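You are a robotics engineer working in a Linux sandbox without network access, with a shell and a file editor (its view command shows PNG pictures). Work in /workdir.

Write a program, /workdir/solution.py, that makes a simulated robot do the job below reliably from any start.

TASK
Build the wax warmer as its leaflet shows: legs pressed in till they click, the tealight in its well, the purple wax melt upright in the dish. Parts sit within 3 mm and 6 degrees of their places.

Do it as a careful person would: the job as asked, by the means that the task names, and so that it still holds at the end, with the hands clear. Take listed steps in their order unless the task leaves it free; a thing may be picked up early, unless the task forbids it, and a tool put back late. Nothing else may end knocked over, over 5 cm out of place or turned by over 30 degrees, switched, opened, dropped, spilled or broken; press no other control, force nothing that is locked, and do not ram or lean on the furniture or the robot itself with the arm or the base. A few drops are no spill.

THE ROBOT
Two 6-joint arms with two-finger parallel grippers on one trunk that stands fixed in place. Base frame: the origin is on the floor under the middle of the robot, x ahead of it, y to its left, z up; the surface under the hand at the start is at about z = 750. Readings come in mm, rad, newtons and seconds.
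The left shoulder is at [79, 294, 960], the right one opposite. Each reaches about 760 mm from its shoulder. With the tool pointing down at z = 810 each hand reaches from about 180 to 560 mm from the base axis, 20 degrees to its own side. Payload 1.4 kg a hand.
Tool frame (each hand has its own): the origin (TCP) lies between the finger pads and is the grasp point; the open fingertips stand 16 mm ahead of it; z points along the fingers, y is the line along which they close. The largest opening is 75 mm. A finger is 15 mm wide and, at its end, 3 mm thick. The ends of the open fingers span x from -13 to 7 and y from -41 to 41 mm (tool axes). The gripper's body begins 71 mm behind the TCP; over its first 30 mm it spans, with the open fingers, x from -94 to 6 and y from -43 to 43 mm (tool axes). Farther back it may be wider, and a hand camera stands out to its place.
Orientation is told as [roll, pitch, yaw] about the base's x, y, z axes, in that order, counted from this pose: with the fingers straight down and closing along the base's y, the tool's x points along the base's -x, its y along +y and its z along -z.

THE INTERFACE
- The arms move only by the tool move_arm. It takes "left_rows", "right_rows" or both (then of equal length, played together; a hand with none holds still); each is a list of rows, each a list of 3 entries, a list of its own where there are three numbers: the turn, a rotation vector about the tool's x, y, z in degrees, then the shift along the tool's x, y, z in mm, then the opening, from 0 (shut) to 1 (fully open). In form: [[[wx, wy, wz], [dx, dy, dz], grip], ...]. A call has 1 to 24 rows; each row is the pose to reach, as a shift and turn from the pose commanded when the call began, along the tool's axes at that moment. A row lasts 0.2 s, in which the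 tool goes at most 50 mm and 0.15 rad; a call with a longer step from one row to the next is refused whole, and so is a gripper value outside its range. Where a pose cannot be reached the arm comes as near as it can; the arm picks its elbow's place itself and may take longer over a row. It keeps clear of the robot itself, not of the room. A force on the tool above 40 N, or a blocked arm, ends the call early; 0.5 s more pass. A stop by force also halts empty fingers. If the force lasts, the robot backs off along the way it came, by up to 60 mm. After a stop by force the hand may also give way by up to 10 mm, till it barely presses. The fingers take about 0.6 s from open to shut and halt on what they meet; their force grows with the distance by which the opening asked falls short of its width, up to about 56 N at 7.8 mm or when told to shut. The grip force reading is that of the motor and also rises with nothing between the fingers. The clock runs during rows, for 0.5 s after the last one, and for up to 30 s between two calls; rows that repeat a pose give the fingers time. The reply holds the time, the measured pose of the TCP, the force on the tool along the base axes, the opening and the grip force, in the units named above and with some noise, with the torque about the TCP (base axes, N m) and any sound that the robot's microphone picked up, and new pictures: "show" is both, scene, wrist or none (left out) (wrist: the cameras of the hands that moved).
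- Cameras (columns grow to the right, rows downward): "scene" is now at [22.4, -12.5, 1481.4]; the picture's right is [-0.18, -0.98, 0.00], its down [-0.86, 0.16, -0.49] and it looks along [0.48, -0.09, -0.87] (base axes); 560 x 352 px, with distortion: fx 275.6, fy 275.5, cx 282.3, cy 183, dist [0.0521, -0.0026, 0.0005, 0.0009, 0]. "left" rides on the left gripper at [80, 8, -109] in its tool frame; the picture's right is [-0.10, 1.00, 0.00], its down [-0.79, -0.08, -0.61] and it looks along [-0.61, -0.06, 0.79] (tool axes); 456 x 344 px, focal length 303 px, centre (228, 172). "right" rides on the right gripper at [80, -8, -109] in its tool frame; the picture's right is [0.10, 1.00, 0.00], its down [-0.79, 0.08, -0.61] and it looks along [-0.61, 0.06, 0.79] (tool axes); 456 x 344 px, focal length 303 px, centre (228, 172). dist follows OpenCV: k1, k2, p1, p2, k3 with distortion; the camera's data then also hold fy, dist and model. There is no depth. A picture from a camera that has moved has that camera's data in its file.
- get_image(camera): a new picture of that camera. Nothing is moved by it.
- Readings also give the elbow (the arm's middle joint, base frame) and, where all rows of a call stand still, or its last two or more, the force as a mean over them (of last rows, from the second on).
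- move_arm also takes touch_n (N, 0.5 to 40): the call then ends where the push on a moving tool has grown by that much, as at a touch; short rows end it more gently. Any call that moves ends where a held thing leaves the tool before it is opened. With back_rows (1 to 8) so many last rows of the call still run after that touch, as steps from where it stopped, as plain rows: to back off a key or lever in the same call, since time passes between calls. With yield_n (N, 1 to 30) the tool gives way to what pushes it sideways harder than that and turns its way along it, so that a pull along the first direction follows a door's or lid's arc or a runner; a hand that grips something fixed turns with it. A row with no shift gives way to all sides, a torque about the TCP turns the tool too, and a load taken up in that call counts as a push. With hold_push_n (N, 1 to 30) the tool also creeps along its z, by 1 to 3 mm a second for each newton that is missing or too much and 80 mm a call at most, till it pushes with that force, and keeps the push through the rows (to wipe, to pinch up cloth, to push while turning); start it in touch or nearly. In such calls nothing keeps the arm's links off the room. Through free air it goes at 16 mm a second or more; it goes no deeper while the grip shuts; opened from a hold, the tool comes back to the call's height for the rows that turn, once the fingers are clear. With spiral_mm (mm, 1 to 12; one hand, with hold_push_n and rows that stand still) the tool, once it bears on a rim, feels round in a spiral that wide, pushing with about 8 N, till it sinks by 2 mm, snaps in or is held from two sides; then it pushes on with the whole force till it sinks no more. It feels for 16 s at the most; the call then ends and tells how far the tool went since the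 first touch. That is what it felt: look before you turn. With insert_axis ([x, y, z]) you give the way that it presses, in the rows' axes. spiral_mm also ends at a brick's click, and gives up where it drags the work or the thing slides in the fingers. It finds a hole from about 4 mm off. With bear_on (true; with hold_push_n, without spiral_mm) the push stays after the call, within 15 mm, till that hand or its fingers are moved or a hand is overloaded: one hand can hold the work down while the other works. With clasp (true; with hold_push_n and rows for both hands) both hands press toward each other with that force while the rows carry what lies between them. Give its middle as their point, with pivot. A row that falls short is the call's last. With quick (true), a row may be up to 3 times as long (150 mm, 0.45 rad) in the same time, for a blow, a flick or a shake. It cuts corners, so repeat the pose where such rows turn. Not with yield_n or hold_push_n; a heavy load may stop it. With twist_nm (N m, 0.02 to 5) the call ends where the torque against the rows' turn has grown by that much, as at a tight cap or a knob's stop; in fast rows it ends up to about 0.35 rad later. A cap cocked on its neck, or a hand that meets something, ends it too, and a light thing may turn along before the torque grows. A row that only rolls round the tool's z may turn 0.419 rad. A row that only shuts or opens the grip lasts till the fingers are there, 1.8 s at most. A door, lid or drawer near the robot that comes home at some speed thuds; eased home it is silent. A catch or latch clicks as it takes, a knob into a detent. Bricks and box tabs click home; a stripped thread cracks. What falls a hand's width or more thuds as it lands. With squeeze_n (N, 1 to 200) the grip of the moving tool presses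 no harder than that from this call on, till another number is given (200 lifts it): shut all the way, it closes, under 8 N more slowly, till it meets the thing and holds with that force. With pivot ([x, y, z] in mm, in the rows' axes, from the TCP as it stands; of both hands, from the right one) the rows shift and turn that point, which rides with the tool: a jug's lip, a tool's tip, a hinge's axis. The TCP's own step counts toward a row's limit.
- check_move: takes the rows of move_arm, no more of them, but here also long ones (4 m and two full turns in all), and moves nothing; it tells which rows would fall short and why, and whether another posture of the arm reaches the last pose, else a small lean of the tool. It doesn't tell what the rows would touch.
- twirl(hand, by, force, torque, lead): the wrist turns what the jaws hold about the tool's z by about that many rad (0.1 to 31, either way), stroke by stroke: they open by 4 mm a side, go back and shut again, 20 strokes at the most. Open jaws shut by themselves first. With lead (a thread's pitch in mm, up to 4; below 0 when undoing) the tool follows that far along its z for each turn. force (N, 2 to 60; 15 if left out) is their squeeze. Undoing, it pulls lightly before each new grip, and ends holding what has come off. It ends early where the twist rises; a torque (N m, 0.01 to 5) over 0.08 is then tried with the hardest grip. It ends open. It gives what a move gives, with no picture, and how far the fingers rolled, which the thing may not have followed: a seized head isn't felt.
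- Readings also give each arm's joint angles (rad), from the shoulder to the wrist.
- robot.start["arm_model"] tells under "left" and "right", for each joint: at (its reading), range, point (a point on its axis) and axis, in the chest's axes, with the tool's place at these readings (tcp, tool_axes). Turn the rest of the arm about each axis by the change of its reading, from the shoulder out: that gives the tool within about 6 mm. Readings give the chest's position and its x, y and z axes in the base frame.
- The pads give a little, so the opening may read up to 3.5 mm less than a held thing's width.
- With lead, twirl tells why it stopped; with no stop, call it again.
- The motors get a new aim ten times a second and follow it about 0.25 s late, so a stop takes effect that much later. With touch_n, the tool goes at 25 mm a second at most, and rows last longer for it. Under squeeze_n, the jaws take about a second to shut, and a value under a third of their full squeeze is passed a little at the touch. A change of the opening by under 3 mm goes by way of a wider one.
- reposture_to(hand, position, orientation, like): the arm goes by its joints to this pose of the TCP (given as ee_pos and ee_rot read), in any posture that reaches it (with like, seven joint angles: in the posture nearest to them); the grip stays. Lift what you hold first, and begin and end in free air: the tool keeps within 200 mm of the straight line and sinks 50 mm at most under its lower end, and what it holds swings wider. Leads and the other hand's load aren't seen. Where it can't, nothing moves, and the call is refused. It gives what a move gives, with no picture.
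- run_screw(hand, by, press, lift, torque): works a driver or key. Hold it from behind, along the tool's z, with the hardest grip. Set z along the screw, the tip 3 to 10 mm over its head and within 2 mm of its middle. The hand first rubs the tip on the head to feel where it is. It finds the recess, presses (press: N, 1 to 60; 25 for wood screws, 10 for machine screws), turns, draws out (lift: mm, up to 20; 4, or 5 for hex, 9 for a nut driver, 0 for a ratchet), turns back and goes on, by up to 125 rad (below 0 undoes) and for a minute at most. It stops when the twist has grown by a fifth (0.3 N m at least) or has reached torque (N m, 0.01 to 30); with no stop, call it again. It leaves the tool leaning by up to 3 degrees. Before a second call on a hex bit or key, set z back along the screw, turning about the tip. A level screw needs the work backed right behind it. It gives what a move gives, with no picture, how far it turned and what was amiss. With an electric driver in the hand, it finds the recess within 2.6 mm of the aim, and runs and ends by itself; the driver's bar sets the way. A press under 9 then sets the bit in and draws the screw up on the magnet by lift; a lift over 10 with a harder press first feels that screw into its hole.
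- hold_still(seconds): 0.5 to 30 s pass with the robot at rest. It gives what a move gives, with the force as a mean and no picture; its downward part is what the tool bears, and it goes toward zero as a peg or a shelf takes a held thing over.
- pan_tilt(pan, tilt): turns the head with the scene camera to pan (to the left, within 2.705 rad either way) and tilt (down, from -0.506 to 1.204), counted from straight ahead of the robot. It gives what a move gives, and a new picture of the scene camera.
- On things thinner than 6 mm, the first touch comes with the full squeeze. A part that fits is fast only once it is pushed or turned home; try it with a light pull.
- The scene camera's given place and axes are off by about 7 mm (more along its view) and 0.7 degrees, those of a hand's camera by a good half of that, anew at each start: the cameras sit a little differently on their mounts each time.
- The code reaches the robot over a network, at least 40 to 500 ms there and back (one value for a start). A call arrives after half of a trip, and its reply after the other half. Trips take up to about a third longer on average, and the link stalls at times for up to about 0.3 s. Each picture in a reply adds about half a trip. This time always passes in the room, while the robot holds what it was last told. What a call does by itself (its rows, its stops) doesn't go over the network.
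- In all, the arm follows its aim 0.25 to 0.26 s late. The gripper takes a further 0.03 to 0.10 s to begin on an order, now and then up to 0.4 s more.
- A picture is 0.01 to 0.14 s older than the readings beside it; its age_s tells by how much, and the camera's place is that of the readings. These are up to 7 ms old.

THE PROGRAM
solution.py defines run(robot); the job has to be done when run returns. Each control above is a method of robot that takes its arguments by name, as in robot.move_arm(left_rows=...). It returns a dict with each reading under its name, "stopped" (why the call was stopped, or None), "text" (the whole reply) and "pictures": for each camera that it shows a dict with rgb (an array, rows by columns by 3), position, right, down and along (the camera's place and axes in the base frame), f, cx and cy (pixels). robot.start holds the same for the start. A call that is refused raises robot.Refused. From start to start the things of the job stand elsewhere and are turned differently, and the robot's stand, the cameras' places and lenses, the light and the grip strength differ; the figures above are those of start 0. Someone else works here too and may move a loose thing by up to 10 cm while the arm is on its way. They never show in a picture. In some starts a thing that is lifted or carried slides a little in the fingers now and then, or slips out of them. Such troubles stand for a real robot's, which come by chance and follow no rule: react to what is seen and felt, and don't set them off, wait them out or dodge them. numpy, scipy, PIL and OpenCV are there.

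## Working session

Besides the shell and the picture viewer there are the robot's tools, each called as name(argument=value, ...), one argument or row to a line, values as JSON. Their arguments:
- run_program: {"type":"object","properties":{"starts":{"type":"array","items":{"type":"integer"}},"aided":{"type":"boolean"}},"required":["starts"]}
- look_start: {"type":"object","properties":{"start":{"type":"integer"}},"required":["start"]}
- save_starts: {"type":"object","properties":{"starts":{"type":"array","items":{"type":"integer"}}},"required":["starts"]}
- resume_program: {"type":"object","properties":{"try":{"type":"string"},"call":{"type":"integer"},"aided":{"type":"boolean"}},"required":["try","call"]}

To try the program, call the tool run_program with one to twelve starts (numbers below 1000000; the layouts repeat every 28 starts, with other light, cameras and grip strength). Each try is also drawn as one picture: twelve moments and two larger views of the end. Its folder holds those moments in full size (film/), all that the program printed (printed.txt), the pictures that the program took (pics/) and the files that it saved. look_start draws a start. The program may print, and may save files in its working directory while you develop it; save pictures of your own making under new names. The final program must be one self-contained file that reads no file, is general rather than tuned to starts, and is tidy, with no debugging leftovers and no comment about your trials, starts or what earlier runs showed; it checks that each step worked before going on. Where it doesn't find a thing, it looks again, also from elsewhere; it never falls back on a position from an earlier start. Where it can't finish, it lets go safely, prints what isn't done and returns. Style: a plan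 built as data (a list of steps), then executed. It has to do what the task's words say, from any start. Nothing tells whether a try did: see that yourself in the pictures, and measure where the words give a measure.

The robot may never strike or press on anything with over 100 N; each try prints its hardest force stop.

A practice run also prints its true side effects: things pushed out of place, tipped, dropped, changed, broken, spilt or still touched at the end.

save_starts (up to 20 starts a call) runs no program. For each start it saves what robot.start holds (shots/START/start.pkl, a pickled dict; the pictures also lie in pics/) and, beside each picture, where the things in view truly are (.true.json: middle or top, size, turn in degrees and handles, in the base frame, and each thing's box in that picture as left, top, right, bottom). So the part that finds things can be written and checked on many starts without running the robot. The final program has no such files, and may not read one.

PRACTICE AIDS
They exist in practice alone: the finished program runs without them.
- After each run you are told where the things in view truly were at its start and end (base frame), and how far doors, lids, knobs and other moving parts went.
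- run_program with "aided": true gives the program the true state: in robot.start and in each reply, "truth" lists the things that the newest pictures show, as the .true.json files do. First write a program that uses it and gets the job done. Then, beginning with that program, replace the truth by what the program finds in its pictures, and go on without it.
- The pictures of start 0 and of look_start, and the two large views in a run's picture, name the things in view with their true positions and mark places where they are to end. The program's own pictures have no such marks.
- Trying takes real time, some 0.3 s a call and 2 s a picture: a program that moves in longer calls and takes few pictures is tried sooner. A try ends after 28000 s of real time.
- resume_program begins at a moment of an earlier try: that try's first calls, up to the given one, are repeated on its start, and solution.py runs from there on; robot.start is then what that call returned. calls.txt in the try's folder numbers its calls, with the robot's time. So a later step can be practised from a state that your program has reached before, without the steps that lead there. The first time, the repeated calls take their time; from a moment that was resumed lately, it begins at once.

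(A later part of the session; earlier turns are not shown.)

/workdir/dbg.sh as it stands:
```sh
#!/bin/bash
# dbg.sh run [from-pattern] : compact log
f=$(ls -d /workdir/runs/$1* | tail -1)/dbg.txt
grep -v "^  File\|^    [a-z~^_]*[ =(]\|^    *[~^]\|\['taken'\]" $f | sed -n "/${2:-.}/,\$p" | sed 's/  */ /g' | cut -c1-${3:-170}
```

run_program(
  starts=[34,29,61,64,65,67,68,70,71,72,73,63],
  aided=true,
)

```text
start 34: the program ran to its end; ended at 1070 s after 568 calls; force stops 0; side effects: none; picture: runs/036_start34/film.png
truly, at the start (base frame, mm): warmer base middle [432.0, -12.0, 761.0], turned 175.0 degrees; beeswax tealight middle [220.0, -301.0, 758.0], turned 103.0 degrees; dish ring middle [228.0, 161.0, 768.0], turned -59.0 degrees; warmer dish middle [224.0, -166.0, 763.0], turned -11.0 degrees; wax melt middle [365.0, 88.0, 762.0], turned 103.0 degrees; warmer leg middle [391.0, 255.0, 810.0], turned 88.0 degrees; warmer leg middle [390.0, 205.0, 810.0], turned 88.0 degrees; warmer leg middle [388.0, 155.0, 810.0], turned 88.0 degrees; leg block middle [390.0, 205.0, 761.0], turned -92.0 degrees; ring rest middle [228.0, 161.0, 757.0], turned -79.0 degrees; wax warmer leaflet middle [441.0, -306.0, 883.0], turned -88.0 degrees; wick pin middle [129.0, 571.0, 807.0], turned 90.0 degrees; pin block middle [130.0, 570.0, 767.0], turned -90.0 degrees
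truly, at the end (base frame, mm): warmer base middle [432.0, -12.0, 761.0], turned 175.0 degrees; beeswax tealight middle [433.0, -13.0, 775.0], turned -63.0 degrees; dish ring middle [433.0, -12.0, 851.0], turned 55.0 degrees; warmer dish middle [432.0, -12.0, 854.0], turned 30.0 degrees; wax melt middle [431.0, -11.0, 858.0], turned 98.0 degrees; warmer leg middle [399.0, 11.0, 810.0], turned 56.0 degrees; warmer leg middle [429.0, -53.0, 810.0], turned -6.0 degrees; warmer leg middle [470.0, 5.0, 810.0], turned 35.0 degrees; pin block middle [130.0, 570.0, 767.0], turned -90.0 degrees; ball mould leaflet middle [338.0, 710.0, 883.0], turned -90.0 degrees; clamp ring middle [0.0, 585.0, 767.0], turned 90.0 degrees; mould tube middle [218.0, -777.0, 809.0], turned 90.0 degrees; mould tube middle [162.0, -777.0, 809.0], turned 90.0 degrees; wax warmer leaflet middle [441.0, -306.0, 883.0], turned -88.0 degrees; upper mould half middle [-30.0, 700.0, 774.0], turned 90.0 degrees; mould tube middle [218.0, -833.0, 809.0], turned 90.0 degrees
the left arm was out of reach; trying again
the ring is not where it was; trying again
the dish is not where it was; trying again
the base is not where it was; trying again
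the base is not where it was; trying again
the base is not where it was; trying again
the base is not where it was; trying again
the right arm was stopped in row 20 (right hand): the held thing left the tool; the commanded pose is now the measured one; trying again

start 29: the program ran to its end; ended at 772 s after 457 calls; force stops 0; side effects: none; picture: runs/036_start29/film.png
truly, at the start (base frame, mm): warmer base middle [519.0, -101.0, 761.0], turned 72.0 degrees; beeswax tealight middle [343.0, -426.0, 758.0], turned -101.0 degrees; dish ring middle [365.0, 86.0, 768.0], turned -39.0 degrees; warmer dish middle [325.0, -329.0, 763.0], turned -123.0 degrees; wax melt middle [343.0, -211.0, 762.0], turned 40.0 degrees; warmer leg middle [487.0, 112.0, 810.0], turned 115.0 degrees; warmer leg middle [508.0, 66.0, 810.0], turned 115.0 degrees; warmer leg middle [530.0, 21.0, 810.0], turned 115.0 degrees; wick pin middle [229.0, 471.0, 807.0], turned 90.0 degrees; pin block middle [230.0, 470.0, 767.0], turned -90.0 degrees; ball mould leaflet middle [439.0, 610.0, 883.0], turned -90.0 degrees; wax warmer leaflet middle [535.0, -400.0, 883.0], turned -90.0 degrees; ring rest middle [365.0, 86.0, 757.0], turned -59.0 degrees; leg block middle [508.0, 66.0, 761.0], turned -65.0 degrees
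truly, at the end (base frame, mm): warmer base middle [519.0, -101.0, 761.0], turned 72.0 degrees; beeswax tealight middle [518.0, -102.0, 775.0], turned -51.0 degrees; dish ring middle [518.0, -101.0, 851.0], turned -48.0 degrees; warmer dish middle [518.0, -101.0, 854.0], turned -84.0 degrees; wax melt middle [518.0, -101.0, 858.0], turned 38.0 degrees; warmer leg middle [549.0, -74.0, 810.0], turned 102.0 degrees; warmer leg middle [527.0, -141.0, 810.0], turned 94.0 degrees; warmer leg middle [480.0, -88.0, 810.0], turned 112.0 degrees; wick pin middle [229.0, 471.0, 807.0], turned 90.0 degrees; pin block middle [230.0, 470.0, 767.0], turned -90.0 degrees; ball mould leaflet middle [439.0, 610.0, 883.0], turned -90.0 degrees; wax warmer leaflet middle [535.0, -400.0, 883.0], turned -90.0 degrees; mould tube middle [262.0, -877.0, 809.0], turned 90.0 degrees; mould tube middle [318.0, -877.0, 809.0], turned 90.0 degrees

start 61: the program ran to its end; ended at 856 s after 463 calls; force stops 0; side effects: none; picture: runs/036_start61/film.png
truly, at the start (base frame, mm): warmer base middle [477.0, -95.0, 761.0], turned -113.0 degrees; beeswax tealight middle [361.0, -135.0, 758.0], turned 104.0 degrees; dish ring middle [368.0, 95.0, 768.0], turned -79.0 degrees; warmer dish middle [366.0, -313.0, 763.0], turned 11.0 degrees; wax melt middle [554.0, 58.0, 762.0], turned 133.0 degrees; warmer leg middle [479.0, 154.0, 810.0], turned 87.0 degrees; warmer leg middle [476.0, 104.0, 810.0], turned 87.0 degrees; warmer leg middle [474.0, 54.0, 810.0], turned 87.0 degrees; ring rest middle [368.0, 95.0, 757.0], turned -99.0 degrees; leg block middle [476.0, 104.0, 761.0], turned -93.0 degrees; wax warmer leaflet middle [525.0, -405.0, 883.0], turned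 -91.0 degrees; pin block middle [230.0, 470.0, 767.0], turned -90.0 degrees
truly, at the end (base frame, mm): warmer base middle [477.0, -95.0, 761.0], turned -113.0 degrees; beeswax tealight middle [476.0, -96.0, 775.0], turned 103.0 degrees; dish ring middle [477.0, -96.0, 851.0], turned -113.0 degrees; warmer dish middle [476.0, -95.0, 854.0], turned 40.0 degrees; wax melt middle [476.0, -94.0, 858.0], turned 121.0 degrees; warmer leg middle [444.0, -120.0, 810.0], turned 55.0 degrees; warmer leg middle [472.0, -54.0, 810.0], turned 57.0 degrees; wick pin middle [229.0, 471.0, 807.0], turned 90.0 degrees; pin block middle [230.0, 470.0, 767.0], turned -90.0 degrees; ball mould leaflet middle [438.0, 610.0, 883.0], turned -90.0 degrees; wax warmer leaflet middle [525.0, -405.0, 883.0], turned -91.0 degrees; mould tube middle [262.0, -877.0, 809.0], turned 90.0 degrees; mould tube middle [318.0, -877.0, 809.0], turned 90.0 degrees

start 64: the program ran to its end; ended at 764 s after 437 calls; force stops 0; side effects: none; picture: runs/036_start64/film.png
truly, at the start (base frame, mm): warmer base middle [466.0, -116.0, 761.0], turned -14.0 degrees; beeswax tealight middle [317.0, -83.0, 758.0], turned -161.0 degrees; dish ring middle [372.0, 72.0, 768.0], turned -50.0 degrees; warmer dish middle [359.0, -317.0, 763.0], turned 43.0 degrees; wax melt middle [579.0, 12.0, 762.0], turned 113.0 degrees; warmer leg middle [505.0, 165.0, 810.0], turned 92.0 degrees; warmer leg middle [507.0, 115.0, 810.0], turned 92.0 degrees; warmer leg middle [508.0, 65.0, 810.0], turned 92.0 degrees; ring rest middle [372.0, 72.0, 757.0], turned -70.0 degrees; leg block middle [507.0, 115.0, 761.0], turned -88.0 degrees; wax warmer leaflet middle [544.0, -410.0, 883.0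], turned -90.0 degrees; pin block middle [230.0, 470.0, 767.0], turned -90.0 degrees
truly, at the end (base frame, mm): warmer base middle [466.0, -116.0, 761.0], turned -14.0 degrees; beeswax tealight middle [466.0, -116.0, 775.0], turned -174.0 degrees; dish ring middle [467.0, -116.0, 851.0], turned -133.0 degrees; warmer dish middle [467.0, -116.0, 854.0], turned 70.0 degrees; wax melt middle [466.0, -116.0, 858.0], turned 98.0 degrees; warmer leg middle [427.0, -128.0, 810.0], turned 55.0 degrees; warmer leg middle [476.0, -76.0, 810.0], turned 126.0 degrees; wick pin middle [229.0, 471.0, 807.0], turned 90.0 degrees; pin block middle [230.0, 470.0, 767.0], turned -90.0 degrees; upper mould half middle [70.0, 600.0, 774.0], turned 90.0 degrees; ball mould leaflet middle [439.0, 610.0, 883.0], turned -90.0 degrees; wax warmer leaflet middle [544.0, -410.0, 883.0], turned -90.0 degrees; mould tube middle [262.0, -877.0, 809.0], turned 90.0 degrees; mould tube middle [318.0, -877.0, 809.0], turned 90.0 degrees

start 65: the program ran to its end; ended at 835 s after 487 calls; force stops 0; side effects: none; picture: runs/036_start65/film.png
truly, at the start (base frame, mm): warmer base middle [468.0, -224.0, 761.0], turned 87.0 degrees; beeswax tealight middle [329.0, -125.0, 758.0], turned -131.0 degrees; dish ring middle [478.0, -54.0, 768.0], turned -105.0 degrees; warmer dish middle [364.0, -437.0, 763.0], turned -65.0 degrees; wax melt middle [437.0, -321.0, 762.0], turned 167.0 degrees; warmer leg middle [599.0, -86.0, 810.0], turned 85.0 degrees; warmer leg middle [594.0, -136.0, 810.0], turned 85.0 degrees; warmer leg middle [590.0, -186.0, 810.0], turned 85.0 degrees; ring rest middle [478.0, -54.0, 757.0], turned -125.0 degrees; pin block middle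 [280.0, 370.0, 767.0], turned -90.0 degrees; leg block middle [594.0, -136.0, 761.0], turned -95.0 degrees; wax warmer leaflet middle [592.0, -507.0, 883.0], turned -89.0 degrees
truly, at the end (base frame, mm): warmer base middle [468.0, -224.0, 761.0], turned 87.0 degrees; beeswax tealight middle [467.0, -224.0, 775.0], turned -153.0 degrees; dish ring middle [469.0, -225.0, 851.0], turned -153.0 degrees; warmer dish middle [468.0, -224.0, 854.0], turned -39.0 degrees; wax melt middle [468.0, -224.0, 858.0], turned 107.0 degrees; warmer leg middle [487.0, -260.0, 810.0], turned 98.0 degrees; warmer leg middle [490.0, -189.0, 810.0], turned 127.0 degrees; warmer leg middle [427.0, -222.0, 810.0], turned 79.0 degrees; wick pin middle [279.0, 371.0, 807.0], turned 90.0 degrees; pin block middle [280.0, 370.0, 767.0], turned -90.0 degrees; ball mould leaflet middle [489.0, 510.0, 883.0], turned -90.0 degrees
the right arm was stopped in row 7 (right hand): the held thing left the tool; the commanded pose is now the measured one; trying again

start 67: the program ran to its end; ended at 890 s after 462 calls; force stops 0; side effects: none; picture: runs/036_start67/film.png
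truly, at the start (base frame, mm): warmer base middle [537.0, -201.0, 761.0], turned 104.0 degrees; beeswax tealight middle [384.0, -180.0, 758.0], turned -19.0 degrees; dish ring middle [464.0, 23.0, 768.0], turned -50.0 degrees; warmer dish middle [382.0, -494.0, 763.0], turned -63.0 degrees; wax melt middle [361.0, -55.0, 762.0], turned 87.0 degrees; warmer leg middle [645.0, 10.0, 810.0], turned 92.0 degrees; warmer leg middle [647.0, -40.0, 810.0], turned 92.0 degrees; warmer leg middle [649.0, -90.0, 810.0], turned 92.0 degrees; wick pin middle [279.0, 371.0, 807.0], turned 90.0 degrees; pin block middle [280.0, 370.0, 767.0], turned -90.0 degrees; ball mould leaflet middle [489.0, 510.0, 883.0], turned -90.0 degrees; wax warmer leaflet middle [570.0, -500.0, 883.0], turned -87.0 degrees; ring rest middle [464.0, 23.0, 757.0], turned -70.0 degrees
truly, at the end (base frame, mm): warmer base middle [538.0, -201.0, 761.0], turned 104.0 degrees; beeswax tealight middle [538.0, -201.0, 775.0], turned -26.0 degrees; dish ring middle [537.0, -200.0, 851.0], turned -136.0 degrees; warmer dish middle [537.0, -201.0, 854.0], turned -18.0 degrees; wax melt middle [537.0, -200.0, 858.0], turned 61.0 degrees; warmer leg middle [566.0, -230.0, 810.0], turned 54.0 degrees; warmer leg middle [549.0, -161.0, 810.0], turned 104.0 degrees; warmer leg middle [498.0, -211.0, 810.0], turned 106.0 degrees; wick pin middle [279.0, 371.0, 807.0], turned 90.0 degrees; pin block middle [280.0, 370.0, 767.0], turned -90.0 degrees; ball mould leaflet middle [489.0, 510.0, 883.0], turned -90.0 degrees; wax warmer leaflet middle [570.0, -500.0, 883.0], turned -87.0 degrees

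start 68: the program ran to its end; ended at 707 s after 441 calls; force stops 0; side effects: none; picture: runs/036_start68/film.png
truly, at the start (base frame, mm): warmer base middle [528.0, -138.0, 761.0], turned 2.0 degrees; beeswax tealight middle [471.0, -378.0, 758.0], turned 144.0 degrees; dish ring middle [511.0, 92.0, 768.0], turned -97.0 degrees; warmer dish middle [464.0, -286.0, 763.0], turned 39.0 degrees; wax melt middle [393.0, -409.0, 762.0], turned -122.0 degrees; warmer leg middle [689.0, 28.0, 810.0], turned 71.0 degrees; warmer leg middle [673.0, -19.0, 810.0], turned 71.0 degrees; warmer leg middle [656.0, -66.0, 810.0], turned 71.0 degrees; wick pin middle [329.0, 421.0, 807.0], turned 90.0 degrees; pin block middle [330.0, 420.0, 767.0], turned -90.0 degrees; clamp ring middle [200.0, 435.0, 767.0], turned 90.0 degrees; ball mould leaflet middle [539.0, 560.0, 883.0], turned -90.0 degrees; mould seal middle [290.0, 710.0, 770.0], turned 90.0 degrees; seal rest middle [290.0, 710.0, 761.0], turned 90.0 degrees; wax warmer leaflet middle [637.0, -431.0, 883.0], turned -89.0 degrees; ring rest middle [511.0, 92.0, 757.0], turned -117.0 degrees
truly, at the end (base frame, mm): warmer base middle [528.0, -138.0, 761.0], turned 2.0 degrees; beeswax tealight middle [528.0, -138.0, 775.0], turned 177.0 degrees; dish ring middle [529.0, -138.0, 851.0], turned -118.0 degrees; warmer dish middle [529.0, -138.0, 854.0], turned 63.0 degrees; wax melt middle [528.0, -138.0, 858.0], turned -90.0 degrees; warmer leg middle [494.0, -160.0, 810.0], turned 42.0 degrees; warmer leg middle [527.0, -97.0, 810.0], turned 74.0 degrees; warmer leg middle [564.0, -157.0, 810.0], turned 41.0 degrees; wick pin middle [329.0, 421.0, 807.0], turned 90.0 degrees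; upper mould half middle [170.0, 550.0, 774.0], turned 90.0 degrees; clamp ring middle [200.0, 435.0, 767.0], turned 90.0 degrees; lower mould half middle [190.0, 670.0, 770.0], turned 90.0 degrees; pin block middle [330.0, 420.0, 767.0], turned -90.0 degrees; mould seal middle [290.0, 710.0, 770.0], turned 90.0 degrees; seal rest middle [290.0, 710.0, 761.0], turned 90.0 degrees; ball mould leaflet middle [539.0, 560.0, 883.0], turned -90.0 degrees

start 70: the program ran to its end; ended at 852 s after 484 calls; force stops 0; side effects: none; picture: runs/036_start70/film.png
truly, at the start (base frame, mm): warmer base middle [437.0, 69.0, 761.0], turned 176.0 degrees; beeswax tealight middle [447.0, -63.0, 758.0], turned -88.0 degrees; dish ring middle [404.0, 251.0, 768.0], turned -40.0 degrees; warmer dish middle [389.0, -144.0, 763.0], turned -166.0 degrees; wax melt middle [396.0, -264.0, 762.0], turned -27.0 degrees; warmer leg middle [602.0, 182.0, 810.0], turned 104.0 degrees; warmer leg middle [615.0, 134.0, 810.0], turned 104.0 degrees; warmer leg middle [627.0, 85.0, 810.0], turned 104.0 degrees; ring rest middle [404.0, 251.0, 757.0], turned -60.0 degrees; wax warmer leaflet middle [596.0, -255.0, 883.0], turned -91.0 degrees; leg block middle [615.0, 134.0, 761.0], turned -76.0 degrees
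truly, at the end (base frame, mm): warmer base middle [437.0, 69.0, 761.0], turned 176.0 degrees; beeswax tealight middle [437.0, 70.0, 775.0], turned -67.0 degrees; dish ring middle [437.0, 67.0, 851.0], turned -64.0 degrees; warmer dish middle [437.0, 67.0, 854.0], turned -148.0 degrees; wax melt middle [437.0, 67.0, 858.0], turned 9.0 degrees; warmer leg middle [474.0, 86.0, 810.0], turned 96.0 degrees; warmer leg middle [434.0, 27.0, 810.0], turned 116.0 degrees; warmer leg middle [403.0, 91.0, 810.0], turned 94.0 degrees; wick pin middle [279.0, 621.0, 807.0], turned 90.0 degrees; pin block middle [280.0, 620.0, 767.0], turned -90.0 degrees; mould tube middle [312.0, -727.0, 809.0], turned 90.0 degrees; mould tube middle [368.0, -727.0, 809.0], turned 90.0 degrees; mould tube middle [312.0, -783.0, 809.0], turned 90.0 degrees; thumb nut middle [220.0, -780.0, 758.0], turned 90.0 degrees; tube block middle [340.0, -755.0, 761.0], turned -90.0 degrees; mould tube middle [368.0, -783.0, 809.0], turned 90.0 degrees
the tealight is not where it was; trying again

start 71: the program ran to its end; ended at 854 s after 462 calls; force stops 0; side effects: none; picture: runs/036_start71/film.png
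truly, at the start (base frame, mm): warmer base middle [353.0, -87.0, 761.0], turned -58.0 degrees; beeswax tealight middle [291.0, -241.0, 758.0], turned 13.0 degrees; dish ring middle [421.0, 199.0, 768.0], turned -91.0 degrees; warmer dish middle [376.0, -218.0, 763.0], turned -87.0 degrees; wax melt middle [310.0, -342.0, 762.0], turned -56.0 degrees; warmer leg middle [583.0, 191.0, 810.0], turned 85.0 degrees; warmer leg middle [578.0, 141.0, 810.0], turned 85.0 degrees; warmer leg middle [574.0, 92.0, 810.0], turned 85.0 degrees; ring rest middle [421.0, 199.0, 757.0], turned -111.0 degrees; wax warmer leaflet middle [544.0, -360.0, 883.0], turned -90.0 degrees; leg block middle [578.0, 141.0, 761.0], turned -95.0 degrees
truly, at the end (base frame, mm): warmer base middle [353.0, -87.0, 761.0], turned -58.0 degrees; beeswax tealight middle [353.0, -88.0, 775.0], turned -6.0 degrees; dish ring middle [353.0, -86.0, 851.0], turned -179.0 degrees; warmer dish middle [353.0, -86.0, 854.0], turned -64.0 degrees; wax melt middle [353.0, -87.0, 858.0], turned 17.0 degrees; warmer leg middle [316.0, -67.0, 810.0], turned 30.0 degrees; warmer leg middle [354.0, -128.0, 810.0], turned 21.0 degrees; warmer leg middle [388.0, -66.0, 810.0], turned 21.0 degrees; wick pin middle [229.0, 521.0, 807.0], turned 90.0 degrees; pin block middle [230.0, 520.0, 767.0], turned -90.0 degrees; ball mould leaflet middle [439.0, 660.0, 883.0], turned -90.0 degrees; mould tube middle [262.0, -827.0, 809.0], turned 90.0 degrees; mould tube middle [318.0, -827.0, 809.0], turned 90.0 degrees; mould tube middle [262.0, -883.0, 809.0], turned 90.0 degrees

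start 72: the program ran to its end; ended at 1337 s after 676 calls; force stops 0; side effects: none; picture: runs/036_start72/film.png
truly, at the start (base frame, mm): warmer base middle [515.0, -24.0, 761.0], turned -80.0 degrees; beeswax tealight middle [415.0, -145.0, 758.0], turned -10.0 degrees; dish ring middle [396.0, 132.0, 768.0], turned -58.0 degrees; warmer dish middle [385.0, -327.0, 763.0], turned 78.0 degrees; wax melt middle [460.0, -337.0, 762.0], turned 139.0 degrees; warmer leg middle [529.0, 185.0, 810.0], turned 102.0 degrees; warmer leg middle [539.0, 136.0, 810.0], turned 102.0 degrees; warmer leg middle [549.0, 87.0, 810.0], turned 102.0 degrees; wick pin middle [279.0, 521.0, 807.0], turned 90.0 degrees; pin block middle [280.0, 520.0, 767.0], turned -90.0 degrees; ball mould leaflet middle [489.0, 660.0, 883.0], turned -90.0 degrees; wax warmer leaflet middle [594.0, -360.0, 883.0], turned -90.0 degrees; ring rest middle [396.0, 132.0, 757.0], turned -78.0 degrees
truly, at the end (base frame, mm): warmer base middle [515.0, -24.0, 761.0], turned -80.0 degrees; beeswax tealight middle [514.0, -25.0, 775.0], turned 0.0 degrees; dish ring middle [515.0, -24.0, 851.0], turned -80.0 degrees; warmer dish middle [515.0, -24.0, 854.0], turned 109.0 degrees; wax melt middle [514.0, -25.0, 858.0], turned 167.0 degrees; warmer leg middle [489.0, 7.0, 810.0], turned 79.0 degrees; warmer leg middle [501.0, -63.0, 810.0], turned 17.0 degrees; warmer leg middle [555.0, -17.0, 810.0], turned 89.0 degrees; pin block middle [280.0, 520.0, 767.0], turned -90.0 degrees; ball mould leaflet middle [489.0, 660.0, 883.0], turned -90.0 degrees; mould tube middle [312.0, -827.0, 809.0], turned 90.0 degrees; mould tube middle [368.0, -827.0, 809.0], turned 90.0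 degrees; mould tube middle [312.0, -883.0, 809.0], turned 90.0 degrees
the leg is not where it was; trying again
the right arm was stopped in row 2 (right hand): the held thing left the tool; the commanded pose is now the measured one; trying again
the ring is not where it was; trying again
the left hand cannot reach that far; trying again

start 73: the program ran to its end; ended at 1162 s after 628 calls; force stops 0; side effects: none; picture: runs/036_start73/film.png
truly, at the start (base frame, mm): warmer base middle [497.0, -85.0, 761.0], turned 170.0 degrees; beeswax tealight middle [273.0, -203.0, 758.0], turned -155.0 degrees; dish ring middle [309.0, 57.0, 768.0], turned -84.0 degrees; warmer dish middle [272.0, -129.0, 763.0], turned -100.0 degrees; wax melt middle [535.0, 31.0, 762.0], turned -158.0 degrees; warmer leg middle [434.0, 148.0, 810.0], turned 85.0 degrees; warmer leg middle [429.0, 98.0, 810.0], turned 85.0 degrees; warmer leg middle [425.0, 48.0, 810.0], turned 85.0 degrees; ring rest middle [309.0, 57.0, 757.0], turned -104.0 degrees; leg block middle [429.0, 98.0, 761.0], turned -95.0 degrees; wax warmer leaflet middle [466.0, -389.0, 883.0], turned -99.0 degrees
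truly, at the end (base frame, mm): warmer base middle [497.0, -85.0, 761.0], turned 170.0 degrees; beeswax tealight middle [496.0, -85.0, 775.0], turned -102.0 degrees; dish ring middle [498.0, -85.0, 851.0], turned -70.0 degrees; warmer dish middle [497.0, -85.0, 854.0], turned -133.0 degrees; wax melt middle [497.0, -85.0, 858.0], turned 174.0 degrees; warmer leg middle [466.0, -59.0, 810.0], turned 71.0 degrees; warmer leg middle [490.0, -125.0, 810.0], turned 1.0 degrees; warmer leg middle [536.0, -71.0, 810.0], turned 31.0 degrees; wick pin middle [179.0, 471.0, 807.0], turned 90.0 degrees; pin block middle [180.0, 470.0, 767.0], turned -90.0 degrees; ball mould leaflet middle [388.0, 610.0, 883.0], turned -90.0 degrees; clamp ring middle [50.0, 485.0, 767.0], turned 90.0 degrees; upper mould half middle [20.0, 600.0, 774.0], turned 90.0 degrees; wax warmer leaflet middle [466.0, -389.0, 883.0], turned -99.0 degrees; mould tube middle [268.0, -877.0, 809.0], turned 90.0 degrees
the tealight is not where it was; trying again
the tealight is not where it was; trying again
the tealight is not where it was; trying again
the tealight is not where it was; trying again
the tealight is not where it was; trying again
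the left arm was stopped in row 5 (left hand): the held thing left the tool; the commanded pose is now the measured one; trying again
the right arm was out of reach; trying again

start 63: the program ran to its end; ended at 770 s after 412 calls; force stops 0; side effects: none; picture: runs/036_start63/film.png
truly, at the start (base frame, mm): warmer base middle [526.0, -19.0, 761.0], turned -93.0 degrees; beeswax tealight middle [312.0, -48.0, 758.0], turned 132.0 degrees; dish ring middle [353.0, 177.0, 768.0], turned -47.0 degrees; warmer dish middle [298.0, -333.0, 763.0], turned 100.0 degrees; wax melt middle [406.0, -74.0, 762.0], turned 52.0 degrees; warmer leg middle [510.0, 201.0, 810.0], turned 107.0 degrees; warmer leg middle [525.0, 153.0, 810.0], turned 107.0 degrees; warmer leg middle [539.0, 105.0, 810.0], turned 107.0 degrees; ring rest middle [353.0, 177.0, 757.0], turned -67.0 degrees; leg block middle [525.0, 153.0, 761.0], turned -73.0 degrees; wax warmer leaflet middle [539.0, -331.0, 883.0], turned -87.0 degrees; pin block middle [230.0, 520.0, 767.0], turned -90.0 degrees
truly, at the end (base frame, mm): warmer base middle [526.0, -19.0, 761.0], turned -93.0 degrees; beeswax tealight middle [526.0, -18.0, 775.0], turned 158.0 degrees; dish ring middle [526.0, -17.0, 851.0], turned -93.0 degrees; warmer dish middle [526.0, -18.0, 854.0], turned -173.0 degrees; wax melt middle [527.0, -18.0, 858.0], turned 68.0 degrees; warmer leg middle [504.0, -53.0, 810.0], turned 87.0 degrees; warmer leg middle [508.0, 19.0, 810.0], turned 95.0 degrees; wick pin middle [229.0, 521.0, 807.0], turned 90.0 degrees; pin block middle [230.0, 520.0, 767.0], turned -90.0 degrees; ball mould leaflet middle [438.0, 660.0, 883.0], turned -90.0 degrees; mould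 tube middle [262.0, -827.0, 809.0], turned 90.0 degrees; mould tube middle [318.0, -827.0, 809.0], turned 90.0 degrees; wax warmer leaflet middle [539.0, -331.0, 883.0], turned -87.0 degrees; mould tube middle [262.0, -883.0, 809.0], turned 90.0 degrees; mould tube middle [318.0, -883.0, 809.0], turned 90.0 degrees; tube block middle [290.0, -855.0, 761.0], turned -90.0 degrees
```

```bash
cd /workdir; for r in 34 72 73 70 65; do echo "== $r"; ./dbg.sh 036_start$r | grep -n "GRASP\|MISHAP\|WEIGH" | cut -c1-150; done
```

```text
== 34
30:GRASP tealight in its well right pitch -10 h 24 head -40 q [-0.3 0.3 2.5 0.5 1.5 0.4] to [433.1 -20.8 767.1] cpu 15
56:MISHAP the left arm was out of reach
60:GRASP held tealight in its well [431.9 -22.2 767. ]
96:GRASP first leg pressed in right pitch 30 h 61 head 67 q [ 0.9 0.9 1.2 0.5 1.4 -0.2] to [468.9 -6.1 760.8] cpu 33
145:GRASP second leg pressed in left pitch 40 h 76 head 7 q [ 0.4 0.1 2.4 -0. 1.9 0.4] to [427.5 -63.9 760.9] cpu 47
203:MISHAP the left arm has no free way
209:GRASP third leg pressed in left pitch 25 h 61 head -13 q [ 0.2 0.2 2.3 0.2 1.5 -0.1] to [398.4 1.3 760.8] cpu 66
273:GRASP ring on the legs left pitch 25 h 18 head -140 q [ 0.6 0.3 2.3 0.6 1.2 -1.9] to [431.7 -22.1 846.7] cpu 82
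290:MISHAP the ring is not where it was
293:GRASP held ring on the legs [431.6 -22.2 846.7]
335:GRASP dish in the ring right pitch -5 h 33 head 30 q [0.6 0.3 2.3 0.6 1.6 0.1] to [431.8 -22.3 840.7] cpu 96
352:MISHAP the dish is not where it was
370: WEIGH dish merit 9.5 middle [ 222.8 -174.3 763.1] tilt 0 dir 130 on None cpu 108
376:GRASP dish in the ring right pitch -5 h 33 head 10 q [0.6 0.3 2.4 0.5 1.5 0.4] to [431.3 -22.2 840.6] cpu 111
408:MISHAP the base is not where it was
417:GRASP held dish in the ring [431.2 -22.2 840.7]
428:MISHAP the base is not where it was
437:GRASP held dish in the ring [431.2 -22.3 840.6]
448:MISHAP the base is not where it was
457:GRASP held dish in the ring [431.2 -22.4 840.6]
468:MISHAP the base is not where it was
474:MISHAP the right arm was stopped in row 20 (right hand): the held thing left the tool; the commanded pose is now the measured one
490: WEIGH dish merit 7.4 middle [322.6 -22.5 763.3] tilt 0 dir 43 on None cpu 141
495:GRASP dish in the ring left pitch 35 h 33 head -30 q [ 1. 0.5 2.1 -0.1 1.8 0.4] to [431.3 -22.7 840.8] cpu 145
547:GRASP melt in the dish left pitch 30 h 32 head -40 q [ 0.6 0.4 2.3 -0.1 1.5 -0.1] to [431.1 -22.1 845.9] cpu 160
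== 72
28:GRASP tealight in its well right pitch 25 h 24 head 20 q [0.4 0.5 2.1 0.1 1.6 0.1] to [513.6 -23.5 766.8] cpu 14
95:GRASP first leg pressed in right pitch 40 h 60 head 41 q [ 0.7 1.1 1. 0.4 1.5 -0. ] to [555.1 -16.2 760.9] cpu 24
161:GRASP second leg pressed in left pitch 30 h 61 head -79 q [ 0.2 0.9 1.2 0.8 1.1 -1.1] to [500.7 -61.8 760.8] cpu 38
176:MISHAP the leg is not where it was
193: WEIGH leg merit 11.1 middle [538.2 139.2 810.6] tilt 0 dir 21 on leg block cpu 50
198:GRASP second leg pressed in left pitch 30 h 77 head 41 q [0.4 0.9 1.2 0.9 2. 1.1] to [499.6 -59.6 760.9] cpu 56
265:GRASP third leg pressed in left pitch 25 h 61 head -9 q [0.2 0.7 1.6 0.5 1.6 0.1] to [487.4 10.7 760.9] cpu 71
332:GRASP ring on the legs right pitch 25 h 18 head 52 q [ 0.8 1. 1.1 0.6 1.5 -0.1] to [513.7 -21.2 846.9] cpu 88
353:MISHAP the right arm was stopped in row 2 (right hand): the held thing left the tool; the commanded pose is now the measured one
370: WEIGH ring merit 9.4 middle [439.5 82. 763. ] tilt 10 dir -80 on None cpu 103
379:GRASP ring on the legs left pitch 25 h 18 head -62 q [ 0.6 0.7 1.8 0.4 1.5 -0.5] to [513.7 -20.9 846.9] cpu 112
396:MISHAP the ring is not where it was
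412: WEIGH ring merit 9.3 middle [439.2 75.3 762.3] tilt 9 dir -79 on None cpu 125
421:GRASP ring on the legs left pitch 25 h 18 head -35 q [ 0.5 0.7 1.7 0.4 1.6 -0.1] to [513.7 -20.8 846.9] cpu 134
465:MISHAP the left hand cannot reach that far
468:GRASP held ring put down [369.2 6.6 750. ]
493: WEIGH ring merit 10.1 middle [369. 6.2 753.9] tilt 0 dir 110 on None cpu 162
503:GRASP ring on the legs left pitch 30 h 18 head -50 q [ 0.8 0.6 2.1 -0. 1.6 -0. ] to [513.9 -20.6 846.9] cpu 173
578:GRASP dish in the ring right pitch 25 h 34 head 0 q [-0.1 0.3 2.4 0. 1.5 -0.1] to [514.6 -20.3 840.8] cpu 186
632:GRASP melt in the dish right pitch 25 h 32 head 0 q [-0.1 0.5 2. 0.1 1.5 -0.1] to [514.9 -20. 846.2] cpu 198
== 73
28:GRASP tealight in its well left pitch 30 h 24 head -70 q [ 1.1 1. 1.3 0.4 1.5 -0.1] to [503.7 -80.5 767. ] cpu 14
112:MISHAP the tealight is not where it was
116:GRASP held tealight in its well [504.4 -78.4 766.9]
121:MISHAP the tealight is not where it was
124:GRASP held tealight in its well [504.4 -78.4 766.9]
129:MISHAP the tealight is not where it was
132:GRASP held tealight in its well [504.4 -78.5 766.9]
137:MISHAP the tealight is not where it was
140:GRASP held tealight in its well [504.4 -78.5 766.9]
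145:MISHAP the tealight is not where it was
148:GRASP held tealight in its well [504.4 -78.5 766.9]
151:MISHAP the left arm was stopped in row 5 (left hand): the held thing left the tool; the commanded pose is now the measured one
171: WEIGH tealight merit 6.9 middle [504.6 -78.9 775.2] tilt 179 dir -16 on None cpu 34
176:GRASP tealight put down right pitch -135 h 1 head 21 q [ 0.5 0.7 2. -0.3 1.7 0.1] to [ 263.6 -387.7 769. ] cpu 47
217: WEIGH tealight merit 5.6 middle [ 267.3 -399.9 769. ] tilt 90 dir 90 on None cpu 59
223:GRASP tealight in its well right pitch 50 h 22 head 90 q [ 0.3 0.5 2.5 0.3 2.2 -1.2] to [504.6 -78.2 766.8] cpu 60
290:GRASP first leg pressed in right pitch 35 h 61 head 56 q [ 0.7 0.7 1.6 0.2 1.4 -0.2] to [541.1 -64.2 760.9] cpu 75
348:GRASP second leg pressed in right pitch 25 h 61 head 76 q [ 0.8 1. 1. 0.8 1.4 -0.5] to [ 496.9 -119.3 760.9] cpu 92
405:GRASP third leg pressed in left pitch 25 h 61 head -24 q [ 0.4 0.4 2. 0.3 1.6 -0.1] to [471.3 -53.2 760.9] cpu 108
461:GRASP ring on the legs right pitch 25 h 18 head 55 q [1.1 0.6 1.8 0.2 1.6 0.1] to [503.5 -78.6 846.8] cpu 124
474:MISHAP the right arm was out of reach
482:GRASP ring on the legs left pitch 35 h 18 head -43 q [ 0.6 0.3 2.5 -0.2 1.5 -0.1] to [503.6 -78.7 846.7] cpu 135
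552:GRASP dish in the ring right pitch 25 h 34 head 60 q [ 0.6 0.2 2.5 0. 1.4 -0.4] to [504.5 -78.3 840.7] cpu 151
607:GRASP melt in the dish left pitch 35 h 32 head -10 q [0.5 0.9 1.4 0.2 1.8 0.3] to [504.2 -79.1 846.1] cpu 162
== 70
31:GRASP tealight in its well right pitch 25 h 24 head 30 q [0.5 0.7 1.7 0.3 1.6 0. ] to [443. 73.5 766.8] cpu 18
38:MISHAP the tealight is not where it was
53: WEIGH tealight merit -0.8 middle [455.5 -58.2 758. ] tilt 0 dir -32 on None cpu 28
64: WEIGH tealight merit 5.3 middle [367.5 -36.8 757.9] tilt 0 dir -124 on None cpu 34
69:GRASP tealight in its well left pitch 25 h 24 head -50 q [ 0.8 0.7 1.8 0.2 1.6 -0. ] to [444.1 74.8 766.7] cpu 40
135:GRASP first leg pressed in left pitch 30 h 77 head -14 q [ 0.2 0.9 1.2 0.6 1.5 -0.1] to [482.1 95.4 760.6] cpu 54
182:GRASP second leg pressed in left pitch 35 h 61 head -45 q [ 0.2 1. 1. 0.6 1.3 -0.5] to [443.5 36.2 760.7] cpu 66
247:GRASP third leg pressed in left pitch 40 h 60 head -24 q [ 0.3 1. 1.1 0.3 1.5 -0.1] to [411.2 100.1 760.7] cpu 82
306:GRASP ring on the legs left pitch 25 h 18 head 2 q [0. 0.4 2.3 0. 1.6 0. ] to [445.8 78.6 846.6] cpu 100
372:GRASP dish in the ring left pitch 25 h 34 head -50 q [0.9 1. 1.1 0.6 1.6 0. ] to [446.2 80. 840.6] cpu 114
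428:GRASP melt in the dish right pitch 25 h 32 head 10 q [ 0.1 0.4 2.2 0.1 1.6 -0. ] to [445.7 79.3 846.2] cpu 127
== 65
28:GRASP tealight in its well right pitch 25 h 24 head 30 q [ 0.6 0.3 2.4 -0. 1.6 0.1] to [ 473.8 -218.3 766.9] cpu 16
108:GRASP first leg pressed in right pitch 35 h 77 head -5 q [0.4 1. 1. 0.6 1.9 0.4] to [ 493.4 -252.4 760.9] cpu 31
160:GRASP second leg pressed in right pitch 35 h 77 head -25 q [0.4 1. 1. 0.7 2. 0.7] to [ 495.6 -181.4 760.9] cpu 42
218:GRASP third leg pressed in right pitch 25 h 61 head 16 q [ 0.2 1. 1.1 0.7 1.6 -0. ] to [ 432.6 -214.5 760.9] cpu 55
265:GRASP ring on the legs right pitch 25 h 18 head 36 q [ 0.5 0.8 1.5 0.4 1.5 -0.2] to [ 473.3 -216. 846.9] cpu 69
284:MISHAP the right arm was stopped in row 7 (right hand): the held thing left the tool; the commanded pose is now the measured one
301: WEIGH ring merit 8.3 middle [478.5 -51.5 767.8] tilt 0 dir -149 on ring rest cpu 81
311:GRASP ring on the legs right pitch 25 h 18 head 64 q [ 0.6 0.7 1.6 0.4 1.3 -0.5] to [ 473.4 -216.1 846.9] cpu 90
368:GRASP dish in the ring right pitch 25 h 34 head -20 q [-0.4 0.3 2.3 0. 1.5 -0.1] to [ 473.8 -216.3 840.9] cpu 103
426:GRASP melt in the dish right pitch 30 h 32 head 70 q [-0.2 0.6 1.9 0.5 1.1 -1.4] to [ 473.4 -216.4 846.4] cpu 115
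```

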